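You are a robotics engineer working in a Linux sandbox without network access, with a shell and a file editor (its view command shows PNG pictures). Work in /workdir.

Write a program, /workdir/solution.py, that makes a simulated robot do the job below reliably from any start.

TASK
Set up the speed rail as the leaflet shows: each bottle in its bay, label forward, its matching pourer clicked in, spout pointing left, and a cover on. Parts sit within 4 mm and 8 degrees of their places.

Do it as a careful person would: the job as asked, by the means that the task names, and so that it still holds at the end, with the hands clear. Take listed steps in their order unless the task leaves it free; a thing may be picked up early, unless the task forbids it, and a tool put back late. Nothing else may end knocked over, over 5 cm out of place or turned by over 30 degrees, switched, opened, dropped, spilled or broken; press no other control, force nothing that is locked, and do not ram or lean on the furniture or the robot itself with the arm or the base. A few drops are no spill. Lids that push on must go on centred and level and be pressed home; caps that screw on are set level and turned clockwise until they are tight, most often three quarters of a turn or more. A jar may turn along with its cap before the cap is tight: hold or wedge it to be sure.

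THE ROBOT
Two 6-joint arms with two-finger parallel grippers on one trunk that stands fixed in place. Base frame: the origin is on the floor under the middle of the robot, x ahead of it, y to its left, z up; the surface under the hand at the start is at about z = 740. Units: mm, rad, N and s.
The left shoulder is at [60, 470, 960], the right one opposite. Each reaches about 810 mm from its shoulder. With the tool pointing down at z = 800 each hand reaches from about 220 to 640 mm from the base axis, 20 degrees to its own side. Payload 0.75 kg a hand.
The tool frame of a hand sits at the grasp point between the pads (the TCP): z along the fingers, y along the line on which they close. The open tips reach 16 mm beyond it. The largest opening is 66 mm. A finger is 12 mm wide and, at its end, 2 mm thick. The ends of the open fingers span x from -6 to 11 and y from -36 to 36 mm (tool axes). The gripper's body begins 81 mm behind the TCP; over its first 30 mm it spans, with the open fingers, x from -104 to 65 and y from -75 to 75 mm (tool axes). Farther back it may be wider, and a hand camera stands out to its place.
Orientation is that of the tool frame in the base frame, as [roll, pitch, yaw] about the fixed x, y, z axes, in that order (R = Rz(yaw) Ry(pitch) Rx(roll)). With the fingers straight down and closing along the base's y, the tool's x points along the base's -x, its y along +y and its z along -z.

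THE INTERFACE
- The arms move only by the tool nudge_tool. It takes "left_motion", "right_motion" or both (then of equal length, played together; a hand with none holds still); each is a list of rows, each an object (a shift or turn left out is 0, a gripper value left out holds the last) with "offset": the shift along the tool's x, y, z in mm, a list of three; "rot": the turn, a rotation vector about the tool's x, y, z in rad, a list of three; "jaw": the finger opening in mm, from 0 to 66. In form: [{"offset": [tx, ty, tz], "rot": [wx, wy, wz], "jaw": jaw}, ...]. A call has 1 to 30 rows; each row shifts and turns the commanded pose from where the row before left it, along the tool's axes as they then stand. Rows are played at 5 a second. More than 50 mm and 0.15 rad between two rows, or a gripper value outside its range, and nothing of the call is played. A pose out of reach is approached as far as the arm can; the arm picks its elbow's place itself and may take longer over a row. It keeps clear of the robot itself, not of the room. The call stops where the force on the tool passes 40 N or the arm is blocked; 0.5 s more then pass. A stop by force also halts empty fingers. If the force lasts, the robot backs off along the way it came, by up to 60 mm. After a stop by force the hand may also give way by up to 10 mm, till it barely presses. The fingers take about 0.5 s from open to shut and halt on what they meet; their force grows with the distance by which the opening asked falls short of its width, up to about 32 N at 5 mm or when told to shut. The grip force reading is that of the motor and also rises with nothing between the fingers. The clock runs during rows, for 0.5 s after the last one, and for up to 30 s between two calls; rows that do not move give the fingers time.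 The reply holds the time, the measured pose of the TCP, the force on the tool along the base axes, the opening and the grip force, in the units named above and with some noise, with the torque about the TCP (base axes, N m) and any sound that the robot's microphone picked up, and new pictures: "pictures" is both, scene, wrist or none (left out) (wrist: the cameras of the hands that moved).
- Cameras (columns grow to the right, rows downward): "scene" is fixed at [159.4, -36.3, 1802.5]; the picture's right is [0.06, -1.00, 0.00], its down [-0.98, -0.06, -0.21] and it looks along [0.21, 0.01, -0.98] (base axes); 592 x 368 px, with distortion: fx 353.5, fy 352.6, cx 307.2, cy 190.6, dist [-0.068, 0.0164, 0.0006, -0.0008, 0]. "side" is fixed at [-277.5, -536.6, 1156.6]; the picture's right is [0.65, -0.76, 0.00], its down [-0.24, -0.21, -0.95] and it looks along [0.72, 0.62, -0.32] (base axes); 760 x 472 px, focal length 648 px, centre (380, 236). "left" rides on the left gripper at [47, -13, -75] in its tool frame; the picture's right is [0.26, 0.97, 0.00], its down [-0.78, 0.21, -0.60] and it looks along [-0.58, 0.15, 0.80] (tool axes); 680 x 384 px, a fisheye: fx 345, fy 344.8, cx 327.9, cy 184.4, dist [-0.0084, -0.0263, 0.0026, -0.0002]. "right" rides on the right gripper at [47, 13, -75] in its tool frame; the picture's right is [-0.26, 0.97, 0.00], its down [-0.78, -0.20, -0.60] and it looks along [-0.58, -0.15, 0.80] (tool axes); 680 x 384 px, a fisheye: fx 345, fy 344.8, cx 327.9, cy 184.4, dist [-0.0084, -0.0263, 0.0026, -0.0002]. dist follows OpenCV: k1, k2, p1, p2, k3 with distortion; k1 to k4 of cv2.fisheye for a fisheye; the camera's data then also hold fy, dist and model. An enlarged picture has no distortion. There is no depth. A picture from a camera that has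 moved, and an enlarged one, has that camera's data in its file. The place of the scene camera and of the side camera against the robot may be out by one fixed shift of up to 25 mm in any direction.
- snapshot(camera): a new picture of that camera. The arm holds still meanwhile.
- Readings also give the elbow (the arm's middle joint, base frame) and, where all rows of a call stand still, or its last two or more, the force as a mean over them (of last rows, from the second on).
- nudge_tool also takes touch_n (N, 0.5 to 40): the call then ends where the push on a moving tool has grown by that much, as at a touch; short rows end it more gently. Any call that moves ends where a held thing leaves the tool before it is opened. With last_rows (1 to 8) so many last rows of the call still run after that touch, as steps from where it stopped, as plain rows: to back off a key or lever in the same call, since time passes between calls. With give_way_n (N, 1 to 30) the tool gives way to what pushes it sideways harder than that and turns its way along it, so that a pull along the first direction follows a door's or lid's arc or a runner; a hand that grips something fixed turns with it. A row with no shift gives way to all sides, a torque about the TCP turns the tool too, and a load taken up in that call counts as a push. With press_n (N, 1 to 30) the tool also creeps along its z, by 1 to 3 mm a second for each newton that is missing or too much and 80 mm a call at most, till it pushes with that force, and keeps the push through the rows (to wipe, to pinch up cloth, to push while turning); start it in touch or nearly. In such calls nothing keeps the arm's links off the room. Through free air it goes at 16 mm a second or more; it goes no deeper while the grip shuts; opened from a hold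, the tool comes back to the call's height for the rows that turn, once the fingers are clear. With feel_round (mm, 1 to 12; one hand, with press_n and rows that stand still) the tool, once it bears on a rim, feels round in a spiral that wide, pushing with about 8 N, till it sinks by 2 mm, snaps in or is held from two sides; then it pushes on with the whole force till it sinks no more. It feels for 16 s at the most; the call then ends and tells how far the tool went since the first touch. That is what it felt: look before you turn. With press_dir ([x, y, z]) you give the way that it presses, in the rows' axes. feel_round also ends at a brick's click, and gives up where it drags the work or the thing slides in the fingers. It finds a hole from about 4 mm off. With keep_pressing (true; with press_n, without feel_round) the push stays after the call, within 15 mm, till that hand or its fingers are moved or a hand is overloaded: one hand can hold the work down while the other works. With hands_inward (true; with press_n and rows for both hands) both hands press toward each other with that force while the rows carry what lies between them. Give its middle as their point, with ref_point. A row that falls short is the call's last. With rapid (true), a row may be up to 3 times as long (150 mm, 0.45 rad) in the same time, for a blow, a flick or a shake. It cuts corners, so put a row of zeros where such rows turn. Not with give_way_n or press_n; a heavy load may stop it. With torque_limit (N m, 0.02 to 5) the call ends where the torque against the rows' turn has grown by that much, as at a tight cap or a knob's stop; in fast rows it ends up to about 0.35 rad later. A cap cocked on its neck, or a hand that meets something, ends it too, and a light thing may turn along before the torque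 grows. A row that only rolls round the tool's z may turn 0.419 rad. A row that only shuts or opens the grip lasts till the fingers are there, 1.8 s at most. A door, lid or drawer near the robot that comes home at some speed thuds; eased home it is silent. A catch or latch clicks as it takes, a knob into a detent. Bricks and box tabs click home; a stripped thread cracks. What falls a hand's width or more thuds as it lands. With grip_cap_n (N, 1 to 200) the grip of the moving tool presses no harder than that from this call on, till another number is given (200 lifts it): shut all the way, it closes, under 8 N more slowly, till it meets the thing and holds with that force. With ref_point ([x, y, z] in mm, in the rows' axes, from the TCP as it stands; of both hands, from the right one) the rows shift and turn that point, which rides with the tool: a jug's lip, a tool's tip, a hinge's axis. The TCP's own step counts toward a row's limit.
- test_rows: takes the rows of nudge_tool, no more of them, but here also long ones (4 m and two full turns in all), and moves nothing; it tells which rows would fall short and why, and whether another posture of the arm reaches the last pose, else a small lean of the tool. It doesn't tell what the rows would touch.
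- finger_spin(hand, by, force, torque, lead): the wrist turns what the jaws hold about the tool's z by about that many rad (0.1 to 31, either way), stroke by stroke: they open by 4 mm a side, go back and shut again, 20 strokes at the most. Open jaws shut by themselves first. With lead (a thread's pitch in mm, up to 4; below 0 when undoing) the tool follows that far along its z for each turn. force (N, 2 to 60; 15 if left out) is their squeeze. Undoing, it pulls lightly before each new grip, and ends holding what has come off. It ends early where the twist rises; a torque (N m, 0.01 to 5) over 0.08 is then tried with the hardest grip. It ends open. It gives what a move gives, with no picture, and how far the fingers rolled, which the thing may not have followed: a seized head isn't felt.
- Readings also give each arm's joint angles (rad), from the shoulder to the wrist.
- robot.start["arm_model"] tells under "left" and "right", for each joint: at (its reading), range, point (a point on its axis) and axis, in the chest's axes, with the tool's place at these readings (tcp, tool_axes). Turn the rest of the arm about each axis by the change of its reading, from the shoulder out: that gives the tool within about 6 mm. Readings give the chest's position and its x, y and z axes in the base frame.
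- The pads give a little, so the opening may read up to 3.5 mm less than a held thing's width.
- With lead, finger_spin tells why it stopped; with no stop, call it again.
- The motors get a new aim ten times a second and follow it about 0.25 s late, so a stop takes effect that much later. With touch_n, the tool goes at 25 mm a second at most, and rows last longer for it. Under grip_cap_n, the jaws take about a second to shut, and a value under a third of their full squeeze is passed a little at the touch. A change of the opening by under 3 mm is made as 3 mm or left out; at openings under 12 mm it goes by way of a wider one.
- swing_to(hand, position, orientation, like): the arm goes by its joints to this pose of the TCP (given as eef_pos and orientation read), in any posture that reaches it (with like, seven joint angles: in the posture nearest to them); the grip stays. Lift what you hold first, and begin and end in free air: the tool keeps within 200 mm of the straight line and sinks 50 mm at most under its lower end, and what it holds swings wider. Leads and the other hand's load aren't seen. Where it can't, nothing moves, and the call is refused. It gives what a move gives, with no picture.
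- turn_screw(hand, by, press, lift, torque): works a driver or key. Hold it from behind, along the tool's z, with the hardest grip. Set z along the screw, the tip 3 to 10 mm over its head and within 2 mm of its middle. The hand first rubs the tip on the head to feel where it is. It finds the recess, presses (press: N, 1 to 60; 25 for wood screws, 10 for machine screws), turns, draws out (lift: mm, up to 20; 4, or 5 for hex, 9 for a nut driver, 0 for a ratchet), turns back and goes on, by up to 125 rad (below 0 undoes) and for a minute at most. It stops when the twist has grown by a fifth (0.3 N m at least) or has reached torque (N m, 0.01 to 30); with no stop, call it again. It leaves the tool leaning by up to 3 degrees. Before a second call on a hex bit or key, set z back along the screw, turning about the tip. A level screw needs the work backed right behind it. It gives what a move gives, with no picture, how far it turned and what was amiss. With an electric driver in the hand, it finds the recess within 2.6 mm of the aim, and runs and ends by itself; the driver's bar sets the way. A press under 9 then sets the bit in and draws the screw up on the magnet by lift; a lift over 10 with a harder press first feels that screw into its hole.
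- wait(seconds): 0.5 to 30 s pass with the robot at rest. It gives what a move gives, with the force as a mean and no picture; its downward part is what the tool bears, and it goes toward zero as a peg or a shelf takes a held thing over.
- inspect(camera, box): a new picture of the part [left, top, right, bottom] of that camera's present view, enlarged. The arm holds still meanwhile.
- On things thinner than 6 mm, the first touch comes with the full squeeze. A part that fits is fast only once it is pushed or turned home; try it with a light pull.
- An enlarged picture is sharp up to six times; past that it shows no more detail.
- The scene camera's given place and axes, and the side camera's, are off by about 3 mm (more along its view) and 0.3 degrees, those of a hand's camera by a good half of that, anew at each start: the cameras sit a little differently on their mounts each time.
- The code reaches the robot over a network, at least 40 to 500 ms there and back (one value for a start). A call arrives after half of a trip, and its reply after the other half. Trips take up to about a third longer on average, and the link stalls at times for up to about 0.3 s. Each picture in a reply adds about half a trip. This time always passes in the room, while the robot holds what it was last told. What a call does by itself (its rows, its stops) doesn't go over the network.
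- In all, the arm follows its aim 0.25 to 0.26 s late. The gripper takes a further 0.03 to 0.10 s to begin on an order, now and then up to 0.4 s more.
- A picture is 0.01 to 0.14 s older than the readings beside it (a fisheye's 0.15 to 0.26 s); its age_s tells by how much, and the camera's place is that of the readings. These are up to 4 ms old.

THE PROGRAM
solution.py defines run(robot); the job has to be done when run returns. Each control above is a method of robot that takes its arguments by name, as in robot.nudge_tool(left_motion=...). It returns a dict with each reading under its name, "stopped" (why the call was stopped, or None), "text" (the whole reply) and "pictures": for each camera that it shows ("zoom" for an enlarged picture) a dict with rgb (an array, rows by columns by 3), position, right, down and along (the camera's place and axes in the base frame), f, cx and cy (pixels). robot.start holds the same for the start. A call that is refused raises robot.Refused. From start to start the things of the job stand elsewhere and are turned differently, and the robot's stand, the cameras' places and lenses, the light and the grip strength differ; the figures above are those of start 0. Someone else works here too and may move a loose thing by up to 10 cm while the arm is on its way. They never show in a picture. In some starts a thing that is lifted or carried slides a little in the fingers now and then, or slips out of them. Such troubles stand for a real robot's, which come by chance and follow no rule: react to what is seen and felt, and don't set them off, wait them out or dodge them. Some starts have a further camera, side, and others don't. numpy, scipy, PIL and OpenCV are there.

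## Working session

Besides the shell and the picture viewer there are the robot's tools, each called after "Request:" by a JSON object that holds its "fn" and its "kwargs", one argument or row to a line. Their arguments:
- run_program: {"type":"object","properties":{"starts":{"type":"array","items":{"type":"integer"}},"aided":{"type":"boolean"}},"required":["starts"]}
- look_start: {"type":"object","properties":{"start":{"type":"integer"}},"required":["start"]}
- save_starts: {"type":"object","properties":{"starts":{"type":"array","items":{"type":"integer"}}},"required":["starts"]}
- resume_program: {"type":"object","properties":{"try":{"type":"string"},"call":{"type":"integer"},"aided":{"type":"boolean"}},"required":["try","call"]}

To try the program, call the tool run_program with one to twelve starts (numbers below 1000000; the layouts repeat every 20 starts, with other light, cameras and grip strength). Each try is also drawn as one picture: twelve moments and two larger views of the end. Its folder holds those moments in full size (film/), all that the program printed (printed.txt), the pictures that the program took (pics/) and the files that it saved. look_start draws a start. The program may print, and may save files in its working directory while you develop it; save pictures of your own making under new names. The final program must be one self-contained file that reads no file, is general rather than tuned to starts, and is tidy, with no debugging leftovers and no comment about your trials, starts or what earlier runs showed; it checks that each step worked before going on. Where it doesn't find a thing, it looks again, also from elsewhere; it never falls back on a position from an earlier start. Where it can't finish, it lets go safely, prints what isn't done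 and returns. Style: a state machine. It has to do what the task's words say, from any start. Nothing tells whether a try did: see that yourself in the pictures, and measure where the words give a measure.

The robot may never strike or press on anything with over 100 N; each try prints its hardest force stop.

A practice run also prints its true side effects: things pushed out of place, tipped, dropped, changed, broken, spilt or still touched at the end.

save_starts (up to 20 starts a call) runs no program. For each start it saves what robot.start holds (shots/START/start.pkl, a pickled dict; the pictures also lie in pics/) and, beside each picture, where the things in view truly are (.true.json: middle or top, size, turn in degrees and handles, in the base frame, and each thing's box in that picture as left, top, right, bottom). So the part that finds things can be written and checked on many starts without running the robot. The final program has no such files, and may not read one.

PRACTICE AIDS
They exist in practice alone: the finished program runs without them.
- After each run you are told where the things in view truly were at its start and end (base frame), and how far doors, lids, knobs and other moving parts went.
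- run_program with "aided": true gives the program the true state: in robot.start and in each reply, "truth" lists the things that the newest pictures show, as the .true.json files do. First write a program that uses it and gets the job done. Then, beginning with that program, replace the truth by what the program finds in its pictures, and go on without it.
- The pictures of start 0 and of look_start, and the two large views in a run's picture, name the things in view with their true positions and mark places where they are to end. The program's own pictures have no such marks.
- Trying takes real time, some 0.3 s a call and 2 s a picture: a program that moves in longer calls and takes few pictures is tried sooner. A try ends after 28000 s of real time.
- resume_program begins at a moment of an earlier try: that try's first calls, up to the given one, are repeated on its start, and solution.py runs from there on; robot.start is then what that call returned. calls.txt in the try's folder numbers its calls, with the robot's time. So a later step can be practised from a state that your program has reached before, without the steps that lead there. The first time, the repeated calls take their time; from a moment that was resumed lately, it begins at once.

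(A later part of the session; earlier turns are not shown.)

```bash
cd /workdir; cat src/27_kinds.py src/30_arm.py
```

```text
def spots(*rings, count=24):
    return np.concatenate([radius * radial(np.arange(count) * math.tau / count) + z * UP for radius, z in rings])


class Kind:
    """What the parts of one sort share.

    bulk: (radius, top) of the upright cylinders that hold it; bottom: its lowest point;
    grip: the height where it is held, by this point of the tool (pad), coming in with this
    opening; width and squeeze: of the closed grip; lift: how far it goes straight in and out;
    seat and facing: its height and heading in the finished rail;
    rests: the ways it lies when it has fallen, as the height of its point `pivot` and its tilt.
    """

    in_grip = [0.002] * 3   # the doubt about its turn in a sound grip

    def hold(self, pose, heading, lean):
        """The tool's pose for holding the part."""
        axes = tool_axes(heading, lean)
        return Pose(pose([0, 0, self.grip]) - axes @ self.pad, axes)

    def solids(self, pose):
        if not pose.lies:
            return [(*pose.p[:2], 0, 0, 0, radius, pose.p[2] + top) for radius, top in self.bulk]
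        ends = itertools.pairwise([self.bottom] + [top for _, top in self.bulk])
        return [(*pose((low + high) / 2 * UP)[:2], pose.heading, (high - low) / 2, radius, 0, pose([-radius, 0, (low + high) / 2])[2])
                for (radius, _), (low, high) in zip(self.bulk, ends)]

    def hull(self):
        """Points on the part's outside."""
        ends = [self.bottom] + [top for _, top in self.bulk]
        return spots(*[(radius, z) for (radius, top), low in zip(self.bulk, ends)
                       for z in np.linspace(low, top, 2 + int((top - low) / 30))], count=10)

    def locate(self, view, pose, bay, in_bay, reach):
        """Find the part within reach of the pose: its match and the doubt about its heading, or None."""
        if pose.lies:
            return self.locate_lying(view, pose, reach)
        unseen = ("foot",) if in_bay else ()
        spread = [10, 10, 1 if self is COVER and not in_bay else 3, 0.002, 0.002, 0.1]
        match = find(view, self.plain.without(*unseen), pose, reach, self.step, spread)
        doubt = math.pi
        if self.facing:
            heading, doubt = self.turn_of(view, match.pose, bay)
            if doubt < rad(20):
                expected = upright(pose.p, heading)
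                match = fit(view, self.outline.without(*unseen), upright(match.pose.p, heading), spread, 1.5, expected)
                doubt = self.doubt_of(view, match) if match.support(self.mark) > 0.5 else doubt + rad(4)
            else:
                match.pose = upright(match.pose.p, heading)
            misfits = self.colour_misfits(view, match.pose)
            if misfits[bay] > misfits.min() + 0.02:
                return None
        sketch(view, self.outline, match, f"{self.name} {np.degrees(doubt):.0f}")
        return (match, doubt) if match.support(*self.sure) > 0.4 else None

    def fit_lying(self, view, poses, reach):
        """The best fit from any of these poses, or None if it leaves a side of the part unseen."""
        spread = [10, 10, 1, self.rocking, self.rocking, 0.2]
        match = max((fit(view, self.side, pose, spread, reach) for pose in poses), key=lambda match: match.met.sum())
        x, y, _ = match.pose.R[:, 2]
        match.pose = tipped(match.pose.p, math.atan2(y, x), match.pose.tilt)
        sketch(view, self.side, match, f"lying {self.name}")
        return match if match.support() > 0.42 and min(map(match.support, ("left", "right", "across"))) > 0.25 else None

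    def locate_lying(self, view, pose, reach):
        pivot = pose([0, 0, self.pivot])
        poses = [tipped([*pivot[:2], TABLE + height], pose.heading, tilt) @ Pose(-self.pivot * UP) for height, tilt in self.rests]
        spread, turns = [10, 10, 1, 0.01, 0.01, 0.1], np.radians([-6, 0, 6])
        match = self.fit_lying(view, [find(view, self.side, each, reach, self.step, spread, turns).pose for each in poses], 2)
        return match and (match, 0.0)

    def locate_held(self, view, pose, slipped):
        """Find the part in the fingers, where it may have slid down from the pose; after a slip it may face any way."""
        turned = self.held_outline.without("label", "seam", "spout", "tip")
        outline, spread = (turned, [2, 2, 2, 0.06, 0.06, 0.002]) if slipped else (self.held_outline, [2, 2, 2, *self.in_grip])
        slides = np.outer(np.arange(0, -45, -self.step), pose.R[:, 2])
        slid = pose.shifted(slides[search(view, turned, pose, slides, self.step).argmax()])
        kept, other = (fit(view, outline, each, spread, 3) for each in (pose, slid))
        return other if other.support() > kept.support() + 0.05 else kept

    def poor_view(self, pose, eyes):
        """How far from the best direction each of these eyes sees the part."""
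        x, y, z = unit(pose.inverse()(eyes) - self.middle * UP).T
        if pose.lies:
            return np.arccos(-x)
        return np.abs(np.arcsin(z) - rad(45)) + (np.abs(np.abs(np.arctan2(y, x)) - self.best_side) if self.facing else 0)

    def colour_misfits(self, view, pose):
        """How badly the part's colours fit those of each bay."""
        points = pose(self.colour_spots)
        tints = view.tints(points)[view.shows(view.project(points))]
        return np.array([np.min([off_tint(tints, tint, 0.25, 1.5) for tint in known], 0).sum() / max(len(tints), 1)
                         for known in self.tints])


class Bottle(Kind):
    name = "bottle"
    bulk, bottom = ((28, 120), (21, 131), (14, 160)), 0
    grip, pad, opening, width, squeeze, lift = 150, (3, 0, 4), 52, 26, 200, 62
    seat, entry, facing, weight = BAY_FLOOR, 39, math.pi, 3.5
    outline = held_outline = bottle_outline()
    plain = outline.without("label", "seam")
    sure, mark, step, middle, size = ("body", "level"), "seam", 2.5, 95, 105
    side = side_outline([(5, 105, 28.2, 28.2), (10, 50, 25.2, 25.2), (138, 150, 12.9, 12.9), (153, 159, 14.3, 14.3)],
                        [(26.2, 0, 0), (25.2, 8.2, 0), (25.2, 111.5, 0), (14.3, 160.5, 0)])
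    pivot, rests, rocking = 80, [(27, rad(90))], 0.02
    distance, best_side = 240, rad(60)
    least_score, least_support, leftmost = 0.18, 0.42, 490
    colour_spots = spots((12, 111), (19, 111), (15, 60), (15, 10))
    tints = np.array([[(-0.5, 1, -0.5), (-19, -3, 22)], [(19, -1, -18), (34, -17, -17)], [(4, 6, -10), (-9, 16, -7)],
                      [(7, 2, -9), (17, 7, -24)], [(18, -12, -6), (2, -13, 11)]]) / 100   # liquid and label

    def sits_right(self, part, off):
        return off[2] < 4 and abs(off[5]) < rad(min(2.5 + part.checks, 6.5))

    def doubt_of(self, view, match):
        """A label's end tells the less, the more it is turned away."""
        x, y, _ = match.pose.inverse()(view.camera.p)
        return rad(1.5) / max(0.3, math.cos(abs(math.atan2(y, x)) - LABEL_SPAN)) ** 2

    def turn_of(self, view, pose, bay):
        """Where the label faces, and the doubt about that, from the colours round the bottle."""
        angles = np.radians(np.arange(0, 360, 2.0))
        band = pose.p + 28.3 * radial(angles)[:, None] + np.arange(56, 97, 2.0)[:, None] * UP
        tints = view.tints(band)
        liquid, label = self.tints[bay]
        likeness = off_tint(tints, liquid, 0, 1.1) - off_tint(tints, label, 0.55, 1.5)
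        likeness = np.quantile(np.clip(likeness / 0.03, -1, 1), 0.7, axis=1)
        facing = (radial(angles) * unit((view.camera.p - band[:, 0]) * [1, 1, 0])).sum(1)
        weights = np.clip(2 * facing - 0.4, 0, 1) * view.shows(view.project(band)).mean(1)
        odds = (np.abs(wrap(angles[:, None] - angles)) < LABEL_SPAN) @ (weights * likeness)
        return mean_angle(angles, np.exp(odds - odds.max()))


class Pourer(Kind):
    name = "pourer"
    bulk, bottom = ((17, 3.2), (13, 16.2), (7, 38), (11, 58)), -24
    grip, pad, opening, width, squeeze, lift = 14, (3, 0, 10), 35, 24, 200, 44
    seat, entry, facing, weight = BAY_FLOOR + 160.3, 24, math.pi / 2, 0.2
    outline = held_outline = pourer_outline()
    plain = outline.only("flange", "collar")
    sure, mark, step, middle, size = ("flange",), "tip", 1.2, 22, 50
    side = side_outline([(-22, -6, 8.4, 8.4), (6, 15, 12.6, 12.6), (19, 34, 4.4, 4)],
                        [(6.9, -24, 0), (17, 0, 0), (17, 3, 0), (12.6, 16, 0)])
    pivot, rests, rocking = 0, [(17, rad(109)), (15.5, rad(67))], 0.04
    distance, best_side, in_grip = 175, rad(45), [0.01, 0.01, 0.05]
    leftmost = 490
    colour_spots = spots((9.5, 16), (15, 3))
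    tints = np.array([[(-10, -3, 13)], [(24, -12, -12)], [(-5, 10, -5)], [(8, 5, -13)], [(2, -9, 7)]]) / 100

    def sits_right(self, part, off):
        return (part.clicked or part.checks > 2) and off[2] < 4 and abs(off[5]) < rad(min(4.5 + part.checks, 7.5))

    def doubt_of(self, view, match):
        return rad(1)

    def turn_of(self, view, pose, bay):
        """Where the spout points, and the doubt about that."""
        spout = self.outline.only("spout", "tip")
        angles = np.radians(np.arange(0, 360, 5.0))
        width = max(1.0, 0.5 * view.scale(pose.p))
        odds = np.zeros(len(angles))
        for k, angle in enumerate(angles):
            pixels, normals, shown = view.trace(spout, Pose(pose.p, about_z(angle - pose.heading) @ pose.R))
            if shown.any():
                where, strength = view.edges(pixels[shown], normals[shown], 3 * width, spout.shade[shown])
                odds[k] = (strength * np.exp(-0.5 * (where / width) ** 2)).max(1).sum()
        return mean_angle(angles, np.exp(odds - odds.max()))


class Cover(Kind):
    name = "cover"
    bulk, bottom = ((16.5, 62),), 0
    grip, pad, opening, width, squeeze, lift = 36, (3, 0, 4), 48, 31, 16, 72
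    seat, entry, facing, weight = BAY_FLOOR + 163.5, 55, None, 0.1
    outline, held_outline = cover_outline(), held_cover_outline()
    plain = outline.only("band", "wall", "top")
    sure, step, middle, size = ("band",), 1.5, 24, 55
    side = side_outline([(5, 54, 16.4, 16.4)], [(16.6, 0, 1), (16.6, 3.9, -1), (11, 62, 0)])
    pivot, rests, rocking = 31, [(16.6, rad(90))], 0.01
    distance = 175
    least_score, least_support, leftmost = 0.22, 0.2, 400

    def sits_right(self, part, off):
        return off[2] < 3

    def colour_misfits(self, view, pose):
        return np.zeros(len(DRINKS))


KINDS = BOTTLE, POURER, COVER = Bottle(), Pourer(), Cover()


class Part:
    def __init__(self, kind, bay):
        self.kind, self.bay = kind, bay
        self.pose = None          # None while it is not found
        self.doubt = math.pi      # about its heading
        self.in_bay = self.studied = self.hidden = self.clicked = self.done = False
        self.checks = 0           # how often it was checked in its place

    def update(self, pose, doubt):
        """Take a new place, and the new heading unless the old one is surer."""
        if pose.lies:
            self.pose = pose
        elif doubt <= self.doubt:
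            self.pose, self.doubt = upright(pose.p, pose.heading), doubt
        else:
            self.pose = upright(pose.p, self.pose.heading)

    def __str__(self):
        return f"{DRINKS[self.bay]} {self.kind.name}"


# ---------------------------------------------------------------------- arms

UPPER_ARM = np.array([59.55, 0.0, 300.0])
FOREARM, HAND = 300.0, 199.7
JOINT_RANGE = np.array([[-3.054, 3.054], [-1.815, 1.221], [0.035, 3.107],
                        [-3.054, 3.054], [-1.832, 2.199], [-3.054, 3.054]])
JOINT_STIFFNESS = np.array([43.0, 265.0, 227.0, 10.4, 37.0, 10.4])   # N m / rad
JOINT_LOAD = np.array([0.0, 11.0, 7.0, 0.0, 1.0, 0.0])   # N at the hand's middle, as which each joint sags
JOINT_FRICTION = np.array([2.5, 2.5, 3.0, 5.0, 3.5, 3.5]) / 1000   # rad, and half of the sag on top
OPEN, BACK_OFF = 66, 60.0


class Trouble(Exception):
    """A step did not work."""


class Blocked(Trouble):
    """The arm stopped short."""


def tool_axes(heading, lean):
    """Fingers down and leaning towards the heading, with the camera on the near side."""
    return about_z(heading) @ about_y(-lean) @ np.diag([-1.0, 1.0, -1.0])


def stance(pose):
    """Heading and lean of a tool pose."""
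    heading = math.atan2(-pose.R[0, 1], pose.R[1, 1])
    return heading, math.atan2(pose.R[:, 2] @ radial(heading), -pose.R[2, 2])


def between(a, b, share):
    return a.varied(share * b.since(a))


def backed(pose, by=BACK_OFF):
    return pose.shifted(-by * pose.R[:, 2])


def finger_points(opening):
    """Points on the two fingers, in the tool's frame."""
    points = []
    for z in (15.5, 10, 4, -3, -10, -18, -26, -34, -42, -50, -60, -72):
        back, front, inner, outer = (np.interp(z, (-72, -50, -30, 15.5), edge) for edge in (
            (-15, -25, -18, -2), (24, 32, 25, 8), (4.5, 4.5, 3, 0), (26, 26, 20, 2)))
        for x in np.linspace(back, front, 2 + int((front - back) / 9)):
            points += [(x, inner, z), (x, (inner + outer) / 2, z), (x, outer, z)]
    points = np.array(points) + [0, opening / 2, 0]
    return points, points * [1, -1, 1]


def zoom_box(centre, half, size):
    """A box of these half sides round the centre, pushed inside a picture of this size."""
    half = np.floor(half * min(1.0, *(size / 2 / half)))
    centre = np.clip(np.round(centre), half, size - half)
    return [int(value) for value in (*(centre - half), *(centre + half))]


class Arm:
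    """One arm: its kinematics, the errors of its readings and camera, and its moves."""

    def __init__(self, robot, name):
        self.robot, self.name = robot, name
        self.side = 1 if name == "left" else -1
        self.shoulder = np.array([60.0, 470.0 * self.side, 960.0])
        self.errors = np.zeros(12)   # six joint offsets, then a twist of the camera's mount
        self.drift = np.zeros(6)     # which way each joint was last driven, from -1 to 1
        self.lag = np.zeros(6)       # added to the joints' aims for what their model leaves out
        self.held = self.in_hand = None   # the part in the hand, and its pose in the tool's frame
        self.snapped = False
        self.take(robot.start)
        self.aim = self.reading
        self.lens = robot.start["pictures"][name]
        axes = np.array([self.lens[key] for key in ("right", "down", "along")]).T
        self.mount = self.reading.inverse() @ Pose(self.lens["position"], axes)

    # kinematics

    def chain(self, q):
        """The tool's pose, and a point on each joint's axis with that axis."""
        spin = -self.side
        waist = about_z(spin * q[0])
        upper = waist @ about_y(q[1])
        fore = upper @ about_y(q[2])
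        rolled = fore @ about_z(spin * q[3])
        bent = rolled @ about_y(q[4])
        elbow = self.shoulder + upper @ UPPER_ARM
        wrist = elbow + FOREARM * fore[:, 2]
        points = np.array([self.shoulder, self.shoulder, elbow, wrist, wrist, wrist])
        axes = np.array([spin * UP, waist[:, 1], waist[:, 1], spin * fore[:, 2], rolled[:, 1], spin * bent[:, 2]])
        return Pose(wrist + HAND * bent[:, 2], bent @ about_z(spin * q[5])), points, axes

    def jacobian(self, q, point):
        _, points, axes = self.chain(q)
        return np.r_[np.cross(axes, point - points).T, axes.T]

    def solve(self, pose):
        """The joint angles for a tool pose, or None."""
        x, y, z = pose.p - HAND * pose.R[:, 2] - self.shoulder
        upper, kink = math.hypot(*UPPER_ARM), math.atan2(UPPER_ARM[0], UPPER_ARM[2])
        cosine = (x * x + y * y + z * z - upper ** 2 - FOREARM ** 2) / (2 * upper * FOREARM)
        if abs(cosine) > 1:
            return None
        waist, elbow = math.atan2(y, x), math.acos(cosine)
        fore = math.atan2(math.hypot(x, y), z) - math.atan2(FOREARM * math.sin(elbow), upper + FOREARM * cosine) + elbow
        wrist = (about_z(waist) @ about_y(fore)).T @ pose.R
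        spin = -self.side
        return np.array([spin * waist, fore - elbow - kink, elbow + kink, spin * math.atan2(wrist[1, 2], wrist[0, 2]),
                         math.acos(max(-1.0, min(1.0, wrist[2, 2]))), spin * math.atan2(wrist[2, 1], -wrist[2, 0])])

    def leeway(self, q):
        """How far (rad) the joints stay from their ends, a straight elbow and a straight wrist."""
        if q is None:
            return -1.0
        read = q - self.errors[:6]
        return min((read - JOINT_RANGE[:, 0]).min(), (JOINT_RANGE[:, 1] - read).min(),
                   0.5 * (read[2] - 0.58), read[4] - 0.15, 1.8 - abs(read[3]))

    def camera(self, q, errors):
        """Where the camera truly is at the joint readings q."""
        return self.chain(q + errors[:6])[0] @ self.mount.varied(errors[6:])

    # readings

    def take(self, reply):
        read = {key[len(self.name) + 1:]: value for key, value in reply.items() if key.startswith(self.name + "_")}
        self.reading = Pose(read["eef_pos"], Rotation.from_euler("xyz", read["orientation"]).as_matrix())
        self.force = np.array(read["contact_force"])
        self.opening, self.squeeze = read["gripper_width"], read["grasp_force"]
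        self.snapped |= any(sound in reply["text"] for sound in ("snap", "click"))
        q = np.delete(read["joint angles"], 2)
        weights = np.array([1, 1, 1, 200, 200, 200])   # the pose reads finer than the angles do
        system = np.r_[self.jacobian(q, self.reading.p) * weights[:, None], 100 * np.eye(6)]
        misfit = np.r_[self.reading.since(self.chain(q)[0]) * weights, np.zeros(6)]
        self.q_read = q + np.linalg.lstsq(system, misfit, rcond=None)[0]

    @property
    def q(self):
        return self.q_read + self.errors[:6]

    @property
    def pose(self):
        return self.chain(self.q)[0]

    def viewpoint(self, point, heading, lean, distance, aside=0.0):
        """The tool pose that puts the point into the camera's picture, clear of the fingers."""
        axes = tool_axes(heading, lean)
        sight = unit(np.array([-0.4, 0.15 * self.side, 1]) if not aside else np.array([-0.3, aside, 1]))
        return Pose(point - axes @ (self.mount.p + distance * sight), axes)

    def load(self):
        """Points on the outside of the held part, in the tool's frame."""
        return self.in_hand(self.held.kind.hull()) if self.held else np.zeros((0, 3))

    def grips(self):
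        """Whether the fingers still have the held part between them."""
        return bool(self.held) and self.opening > 2

    def grips_well(self):
        return abs(self.opening - self.held.kind.width) < 2.5

    def look(self, point, radius):
        """An enlarged picture of a ball round the point, with the fingers masked."""
        camera = self.camera(self.q_read, self.errors)
        x, y, z = local = camera.inverse()(point)
        pixel = self.lens["f"] * math.atan2(math.hypot(x, y), z) * unit(local[:2]) + [self.lens["cx"], self.lens["cy"]]
        half = max(40.0, self.lens["f"] * math.atan2(radius, norm(local)))
        box = zoom_box(pixel, np.full(2, half), np.array(self.lens["rgb"].shape[1::-1]))
        picture = self.robot.inspect(camera=self.name, box=box)["pictures"]["zoom"]
        view = View(picture, camera @ (self.chain(self.q_read)[0] @ self.mount).inverse())
        for finger in finger_points(self.opening):
            view.mask(self.pose(finger), 1.5 * view.scale(self.pose.p))
        return view

    # moves

    def orders(self, poses, press):
        """The poses to ask for so that the tool gets to these, and presses its part down there (N)."""
        orders, last = [], self.q
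        for pose in poses:
            q = self.solve(pose)
            if q is None:
                raise Blocked("out of reach")
            self.drift, last = np.clip(self.drift + (q - last) / 0.005, -1, 1), q
            sag = JOINT_LOAD * self.jacobian(q, backed(pose, 130).p)[2] / JOINT_STIFFNESS / 1000
            give = self.jacobian(q, pose(self.in_hand.p) if self.held else pose.p)[2] / JOINT_STIFFNESS / 1000
            sag += self.held.kind.weight * give if self.held else 0
            friction = self.drift * (JOINT_FRICTION + 0.5 * np.abs(sag) * (JOINT_LOAD > 5))
            orders.append(self.chain(q + sag - press * give + friction + self.lag - self.errors[:6])[0])
        return orders

    def rows(self, orders):
        """Rows from the present aim through the orders, and the aim after each.

        A stretched arm goes slowly, for there the joints' friction reads as a large force.
        """
        rows, aims, aim = [], [], self.aim
        for order in orders:
            step, pace = order.since(aim), np.interp(self.solve(order)[2], (0.7, 1.3), (10, 70))
            wrist_step = norm(backed(order, HAND).p - backed(aim, HAND).p)
            count = max(1, math.ceil(max(norm(step[:3]) / 48, norm(step[3:]) / 0.145, wrist_step / pace)))
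            for _ in range(count):
                rows.append({"offset": (step[:3] / count @ aim.R).tolist(), "rot": (step[3:] / count @ aim.R).tolist()})
                aim = aim.varied(step / count)
                aims.append(aim)
        return rows, aims

    def send(self, rows, aim, **options):
        reply, width = self.robot.nudge_tool(**{self.name + "_motion": rows}, **options), self.opening
        self.take(reply)
        self.aim = aim
        if reply["stopped"] or "out of reach" in reply["text"]:
            self.drift, self.lag = np.zeros(6), np.zeros(6)
            self.aim = self.orders([self.pose], 0)[0]
            raise Blocked(reply["stopped"] or "the arm fell short")
        if self.held and abs(self.opening - width) > 2.5:
            raise Trouble(f"the {self.held} has slipped")

    def follow(self, poses, jaw=None, press=0.0):
        """Move through the tool poses, a row for each."""
        rows, aims = self.rows(self.orders(poses, press))
        if jaw is not None:
            rows[0]["jaw"] = jaw
        for first in range(0, len(rows), 30):
            self.send(rows[first:first + 30], aims[first:first + 30][-1])

    def glide(self, goal, step=10.0, start=None):
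        """Move straight to the goal at about `step` mm a row."""
        start = start or self.pose
        way = goal.since(start)
        count = max(1, math.ceil(max(norm(way[:3]), 300 * norm(way[3:])) / step))
        self.follow([between(start, goal, (k + 1) / count) for k in range(count)])

    def learn_lag(self, goal, gain=1.0):
        self.lag = np.clip(self.lag + gain * (self.solve(goal) - self.q), -0.035, 0.035)

    def settle(self, goal, within=1.0, tries=6):
        """Work off what friction leaves between the tool and the goal."""
        for _ in range(tries):
            if norm((self.pose.p - goal.p) * [1, 1, 0.5]) < within:
                return
            self.learn_lag(goal, 0.6)
            self.follow([goal])

    def creep(self, start, goal, step=15.0):
        """Move straight to the goal in stages, learning at each what friction takes on this way."""
        stages = [between(start, goal, share) for share in np.linspace(0, 1, 1 + math.ceil(norm(goal.p - start.p) / step))]
        for last, stage in itertools.pairwise(stages):
            self.glide(stage, 8, last)
            if norm(self.pose.p - stage.p) > 12:
                raise Blocked("something is in the way")
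            self.learn_lag(stage, 0.5)

    def lower(self, goal, above, entry):
        """Come down to the goal, giving way sideways from the entry's height on; tells whether it got there."""
        heights = np.linspace(entry, 0, 1 + math.ceil(entry / 9))
        self.settle(goal.shifted(above * UP), 2.5, 3)
        self.creep(goal.shifted(above * UP), goal.shifted(entry * UP), 7)
        self.settle(goal.shifted(entry * UP), 1.1, 3)
        note("entry", self.pose.p - goal.p - entry * UP)
        for last, height in itertools.pairwise(heights):
            self.glide(goal.shifted(height * UP), 4, goal.shifted(last * UP))
            note("  down", height, self.pose.p - goal.p - height * UP, self.force, sound())
            if self.pose.p[2] - goal.p[2] > height + 9:
                return False
        return True

    def rest(self, rows=1):
        self.send([{}] * rows, self.aim)

    def grip(self, opening, force=200):
        self.send([{"jaw": opening}, {}, {}], self.aim, grip_cap_n=force)

    def swing(self, order):
        """Go by the joints to a pose as the arm reads it; this also makes the aim known exactly."""
        q = self.solve(order)
        self.take(self.robot.swing_to(hand=self.name, position=order.p.tolist(), like=np.insert(q, 2, 0).tolist(),
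                                      orientation=Rotation.from_matrix(order.R).as_euler("xyz").tolist()))
        self.aim, self.lag = order, np.zeros(6)
```

```bash
cd /workdir; cat src/35_calibration.py src/40_bench.py
```

```text
# --------------------------------------------------------------- calibration

class Calibration:
    """Finds the joint offsets, the cameras' errors and the rail's place from pictures of the rail."""

    ARM_DOUBT = [0.012] * 3 + [0.07] * 3 + [1.8] * 3 + [0.003] * 3
    DOUBT = np.array([15, 15, 0.05] + [12] * 3 + [0.005] * 3 + 2 * ARM_DOUBT)
    LOOSE = [30, 30, 30, 0.08, 0.08, 0.08]

    def __init__(self, arms, scene_view, rail):
        self.arms, self.first_rail = arms, upright([*rail.p[:2], RAIL_TOP], rail.heading)
        self.errors = np.zeros(len(self.DOUBT))   # rail, scene camera, each arm
        self.sightings = [(None, None, scene_view)]
        self.readings = [self.read(self.sightings[0], fit(scene_view, RAIL, rail, self.LOOSE))]
        self.solve()

    def rail(self, errors=None):
        x, y, angle = (self.errors if errors is None else errors)[:3]
        return self.first_rail.varied(np.array([x, y, 0, 0, 0, angle]))

    def scene_correction(self, errors=None):
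        pivot = Pose(self.first_rail.p)
        return pivot.varied((self.errors if errors is None else errors)[3:9]) @ pivot.inverse()

    def share(self, arm, errors):
        return errors[9:21] if arm is self.arms[0] else errors[21:]

    def camera(self, sighting, errors):
        arm, q, view = sighting
        if arm is None:
            return self.scene_correction(errors) @ view.given
        return arm.camera(q, self.share(arm, errors)) @ (arm.chain(q)[0] @ arm.mount).inverse() @ view.given

    def read(self, sighting, match):
        """The camera as seen from the rail, with the weight that this measurement deserves."""
        camera = sighting[2].camera
        seen = match.pose.inverse() @ camera
        lever = np.eye(6)
        lever[:3, 3:] = np.cross(np.eye(3), camera.p - match.pose.p).T
        axes = np.kron(np.eye(2), match.pose.R.T) @ lever
        doubt = axes @ np.linalg.inv(match.firmness + 1e-6 * np.eye(6)) @ axes.T
        return seen, np.linalg.inv(np.linalg.cholesky(doubt + np.diag([0.2] * 3 + [0.0006] * 3) ** 2))

    def misfits(self, errors):
        from_rail = self.rail(errors).inverse()
        return np.array([weight @ (from_rail @ self.camera(sighting, errors)).since(seen)
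                         for sighting, (seen, weight) in zip(self.sightings, self.readings)])

    def solve(self):
        trust = np.ones(len(self.sightings))
        for _ in range(5):
            misfits = self.misfits(self.errors)
            slopes = np.array([((self.misfits(self.errors + 1e-4 * probe) - misfits) * trust[:, None]).ravel() / 1e-4
                               for probe in np.diag(self.DOUBT)]).T
            system = slopes.T @ slopes + np.eye(len(self.DOUBT))
            pull = slopes.T @ (misfits * trust[:, None]).ravel() + self.errors / self.DOUBT
            self.errors = self.errors - self.DOUBT * np.linalg.solve(system, pull)
            trust = 1 / np.sqrt(1 + (norm(self.misfits(self.errors)) / 5) ** 2)
        for arm in self.arms:
            arm.errors = self.share(arm, self.errors).copy()

    def add(self, arm, view):
        """Take in a hand's picture of the rail, if the rail can be made out in it."""
        turns = np.radians([0] if self.count(arm) > 1 else [-6, -3, 0, 3, 6])
        match = find(view, RAIL, self.rail(), 35 if self.count(arm) else 70, 5, self.LOOSE, turns)
        view.edge_maps.clear()
        if match.support("hole") > 0.5 and match.support() > 0.55 and match.met.sum() > 40:
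            self.sightings.append((arm, arm.q_read, view))
            self.readings.append(self.read(self.sightings[-1], match))
            self.solve()
        return match

    def refine(self):
        for k, sighting in enumerate(self.sightings):
            sighting[2].camera = self.camera(sighting, self.errors)
            self.readings[k] = self.read(sighting, fit(sighting[2], RAIL, self.rail(), self.LOOSE, 1.5))
        self.solve()

    def count(self, arm):
        """How many of this arm's pictures agree with the result."""
        agree = norm(self.misfits(self.errors)) < 8
        return sum(ok for ok, sighting in zip(agree, self.sightings) if sighting[0] is arm)


# ----------------------------------------------------------------- the bench

DECK = (-126, 0, 0, 300, 900, 0, 845)   # the robot's own deck and arm bases, as solids
ARM_BASES = [(60, y, 0, 0, 0, 80, 1030) for y in (470, -470)]


def gaps(points, solids):
    """Distances from points to upright solids (x, y, heading, half x, half y, rounding, top)."""
    x, y, heading, half_x, half_y, rounding, top = np.array(solids, np.float32).T
    points = points.astype(np.float32)[..., None]
    dx, dy, above = points[..., 0, :] - x, points[..., 1, :] - y, points[..., 2, :] - top
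    along = np.maximum(np.abs(dx * np.cos(heading) + dy * np.sin(heading)) - half_x, 0)
    across = np.maximum(np.abs(dy * np.cos(heading) - dx * np.sin(heading)) - half_y, 0)
    beside = np.sqrt(along ** 2 + across ** 2) - rounding
    return np.sqrt(np.maximum(beside, 0) ** 2 + np.maximum(above, 0) ** 2) + np.minimum(np.maximum(beside, above), 0)


def slab(pose, x, y, half_x, half_y, top):
    return (*pose([x, y, 0])[:2], pose.heading, half_x, half_y, 0, top)


def corners(solid):
    x, y, heading, half_x, half_y, rounding, top = solid
    out = radial(np.radians(np.arange(15, 360, 30.0)))
    rim = upright((x, y, 0), heading)(np.sign(out) * [half_x, half_y, 0] + rounding * out)
    return np.r_[rim + TABLE * UP, rim + top * UP]


class Bench:
    """Where everything stands, as the overhead camera finds it."""

    LEVEL = [10, 10, 0.3, 0.003, 0.003, 0.05]   # the doubt about something that stands on the table

    def __init__(self, robot):
        self.robot = robot
        self.correction = Pose()
        self.rail = self.leaflet = self.block = None
        self.false_alarms = []   # places where a closer look did not bear out a find
        self.parts = [Part(kind, bay) for kind in KINDS for bay in range(len(DRINKS))]

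    def of(self, kind):
        return [part for part in self.parts if part.kind is kind]

    def goal(self, part):
        """Where the part belongs: in its bay, or on the part under it."""
        kind = part.kind
        if kind is BOTTLE:
            place = self.rail([0, BAY_PITCH * (2 - part.bay), 0])
        else:
            place = self.under(part).pose.p
        return upright([*place[:2], kind.seat], self.rail.heading + (kind.facing or 0))

    def under(self, part):
        return self.of(BOTTLE if part.kind is POURER else POURER)[part.bay]

    def stack(self, part):
        """The part and those that share its bay."""
        return [other for other in self.parts if other is part or part.in_bay and other.in_bay and other.bay == part.bay]

    def holes(self):
        return [self.block([0, HOLE_PITCH * k, 0]) for k in range(-2, 3)] if self.block else []

    def fixtures(self):
        solids = [slab(self.rail, 0, 0, 40, 215, RAIL_TOP), slab(self.rail, 0, 0, 12, 235, TABLE + 8),
                  slab(self.rail, 0, 930, 400, 500, TABLE + 110)]   # the last is the set next door
        for share in np.arange(8) / 8:
            solids.append(slab(self.leaflet, LEAFLET_DEPTH, 0, LEAFLET_DEPTH * (1 - share), LEAFLET_WIDTH / 2,
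                               TABLE + LEAFLET_HEIGHT * (share + 1 / 8)))
        return solids + ([slab(self.block, 0, 0, 22, 128, BLOCK_TOP)] if self.block else [])

    def solids(self, without=()):
        known = [part for part in self.parts if part.pose and part not in without]
        return [DECK, *ARM_BASES, (0, 0, 0, 2000, 2000, 0, TABLE), *self.fixtures(),
                *(solid for part in known for solid in part.kind.solids(part.pose))]

    def spots(self, kind, arms):
        """Places to set a part down in between."""
        if kind is POURER:
            return self.holes()
        grid = self.rail(np.array([(x, y, TABLE - RAIL_TOP) for x in range(-225, -60, 10) for y in range(-300, 300, 10)]))
        free = gaps(grid, [solid for solid in self.solids() if solid[-1] > TABLE]).min(1) - kind.bulk[0][0]
        stretch = np.max([norm((grid - arm.shoulder)[:, :2]) for arm in arms], 0)
        scores = np.where(free > 14, 500 + np.minimum(free, 45) - 0.4 * stretch, 0)
        return [grid[k] for k in best_places(scores, grid, 6, 45) if scores[k] > 0]

    # looking from above

    def look(self, point, radius):
        whole = View(self.robot.start["pictures"]["scene"], self.correction)
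        half = radius * whole.scale(point) * whole.size / whole.size[1]
        box = zoom_box(whole.project(point), np.maximum(half, whole.size / 12), whole.size)
        return View(self.robot.inspect(camera="scene", box=box)["pictures"]["zoom"], self.correction)

    def find_rail(self):
        middle = upright([500, 0, RAIL_TOP])
        loose = [20, 20, 20, 0.006, 0.006, 0.05]
        for radius, turns in ((340, 10), (480, 40)):
            match = find(self.look(middle.p, radius), RAIL, middle, 0.7 * radius, 6, loose, np.radians(range(-turns, turns + 1, 2)))
            view = self.look(match.pose.p, 230)
            match = fit(view, RAIL, match.pose, loose, 10)
            if match.support() > 0.4:
                self.rail = match.pose
                return view
        raise Trouble("the rail is not in sight")

    def find_leaflet(self):
        behind = self.rail @ Pose([130, 0, TABLE - RAIL_TOP])
        view = self.look(behind([80, 0, 130]), 330)
        match = find(view, LEAFLET, behind, 130, 7, [20, 20, 5, 0.01, 0.03, 0.1], np.radians(range(-20, 21, 2)))
        self.leaflet = upright(match.pose.p, match.pose.heading) if match.support() > 0.4 else behind.shifted([-50, 0, 0])

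    def find_block(self):
        if self.block:
            view = self.look(self.block.p, 160)
            match = find(view, BLOCK, self.block, 14, 2, self.LEVEL, np.radians([-3, -1.5, 0, 1.5, 3]))
        if not self.block or match.support("side") < 0.5 or match.support("seat") < 0.25:
            front = self.rail @ Pose([-150, 50, BLOCK_TOP - RAIL_TOP])
            view = self.look(front.p, 330)
            view.mask(corners(self.fixtures()[0]))
            view.mask(corners(slab(self.rail, -390, 0, 100, 500, TABLE)))
            match = find(view, BLOCK, front, 270, 6, self.LEVEL, np.radians(range(-60, 61, 4)), 5)
            view = self.look(match.pose.p, 160)
            match = find(view, BLOCK, match.pose, 14, 2, self.LEVEL, np.radians([-3, -1.5, 0, 1.5, 3]))
        found = match.support("side") > 0.4 and match.support("seat") > 0.2
        self.block = upright([*match.pose.p[:2], BLOCK_TOP], match.pose.heading) if found else None
        return view

    def alarms_at(self, places):
        return sum(norm(places - place) < 15 for place in self.false_alarms)

    def candidates(self, kind, views, outlines, poses, step, count):
        """The places on the table where all these outlines of a part match best in one of the poses.

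        Each comes with its score, the picture that shows it and the poses there, the likeliest first.
        """
        grid = self.rail(np.array([(x, y, TABLE - RAIL_TOP) for x in range(-295, 260, step) for y in range(-420, kind.leftmost, step)]))
        middles = grid + poses[0]([0, 0, kind.grip / 2])[2] * UP
        owners = np.argmin([np.abs(view.project(middles) / view.size - 0.5).max(1) for view in views], 0)
        scores = np.zeros((len(poses), len(grid)))
        for k, (row, pose) in itertools.product(np.unique(owners), zip(scores, poses)):
            each = [search(views[k], outline, pose, grid[owners == k], step) for outline in outlines]
            row[owners == k] = np.maximum(each, 0).prod(0) ** (1 / len(each))
        scores *= 0.75 ** self.alarms_at(grid)
        return [(scores[:, k].max(), views[owners[k]], [poses[j].shifted(grid[k]) for j in np.argsort(-scores[:, k])])
                for k in best_places(scores.max(0), grid, count, 2 * kind.bulk[0][0] - 4)]

    def standing(self, kind, views, count):
        """The best matches for parts that stand on the table, each with the picture that shows it."""
        found = [(view, fit(view, kind.plain, poses[0], self.LEVEL, 4))
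                 for score, view, poses in self.candidates(kind, views, [kind.plain], [Pose()], 3, count + 2) if score > kind.least_score]
        return [(view, match) for view, match in found if match.support() > kind.least_support][:count]

    def lying(self, kind, views, count):
        """The same for parts that have fallen over."""
        poses = [tipped(height * UP, heading, tilt) @ Pose(-kind.pivot * UP) for height, tilt in kind.rests for heading in HEADINGS]
        outlines = [kind.side.only(tag) for tag in ("left", "right", "across")]
        fits = [(view, kind.fit_lying(view, poses[:6], 6)) for _, view, poses in self.candidates(kind, views, outlines, poses, 4, count + 5)]
        found = []
        for view, match in sorted((each for each in fits if each[1]), key=lambda each: -each[1].support()):
            taken = any(gaps(match.pose(kind.pivot * UP), kind.solids(other.pose)).min() < 5 for _, other in found)
            if not taken and self.alarms_at(match.pose.p) < 2:
                found.append((view, match))
        return found[:count]

    def assign(self, parts, found):
        """Tell which find (a pose with its colour misfits) is which part, also by where the parts were before."""
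        costs = np.zeros((len(found), len(parts)))
        for row, (pose, misfits) in zip(costs, found):
            row += np.where(misfits < misfits.min() + 0.02, misfits, 1)[[part.bay for part in parts]]
            row += [min(norm(pose.p - part.pose.p), 100) / 1e4 if part.pose else 0.01 for part in parts]
        poses = {parts[column]: found[row][0] for row, column in zip(*linear_sum_assignment(costs)) if costs[row, column] < 1}
        for part in parts:
            if part not in poses:
                part.pose = part.pose if part.hidden else None
            elif not part.pose or norm((poses[part].p - part.pose.p)[:2]) > 6 or poses[part].lies != part.pose.lies:
                part.pose, part.doubt, part.studied = poses[part], math.pi, False
                if not part.pose.lies:
                    self.place(part)

    def place(self, part):
        """Take a closer look from above at where a part stands and which way it faces."""
        part.pose = upright(part.pose.p)
        if part.kind.facing:
            view = self.look(part.pose([0, 0, part.kind.grip / 2]), 80)
            place = fit(view, part.kind.plain, part.pose, self.LEVEL, 2).pose.p
            heading, doubt = part.kind.turn_of(view, upright(place), part.bay)
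            part.pose, part.doubt = upright(place, heading), doubt + rad(5)

    def survey(self, views=None, parts=None):
        """Find the parts that are not in the rail yet from above, or only these parts in these pictures."""
        def hide(solids):
            for view, solid in itertools.product(views, solids):
                view.mask(corners(solid))

        def take(kind, matches):
            finds = [(match.pose, kind.colour_misfits(view, match.pose)) for view, match in matches]
            hide(solid for pose, _ in finds for solid in kind.solids(pose))
            return finds

        parts, in_block = parts or [part for part in self.parts if not part.in_bay], []
        if not views:
            above = self.find_block()
            matches = [find(above, POURER.plain, Pose(hole), 5, 1.2, self.LEVEL) for hole in self.holes()]
            in_block = [(above, match) for match in matches if match.support("flange") > 0.45]
            views = [self.look(self.rail([x, y, 0]), 170) for x in (-180, 0, 180) for y in (-260, 30, 320)]
        hide([DECK, *self.fixtures()[:2], *self.fixtures()[3:]])
        hide(solid for part in self.parts if part.pose and part not in parts for solid in part.kind.solids(part.pose))
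        for kind in KINDS:
            sought = [part for part in parts if part.kind is kind]
            if sought:
                found = take(kind, in_block if kind is POURER else self.standing(kind, views, len(sought)))
                if len(found) < len(sought):
                    found += take(kind, self.lying(kind, views, len(sought) - len(found)))
                self.assign(sought, found)
```

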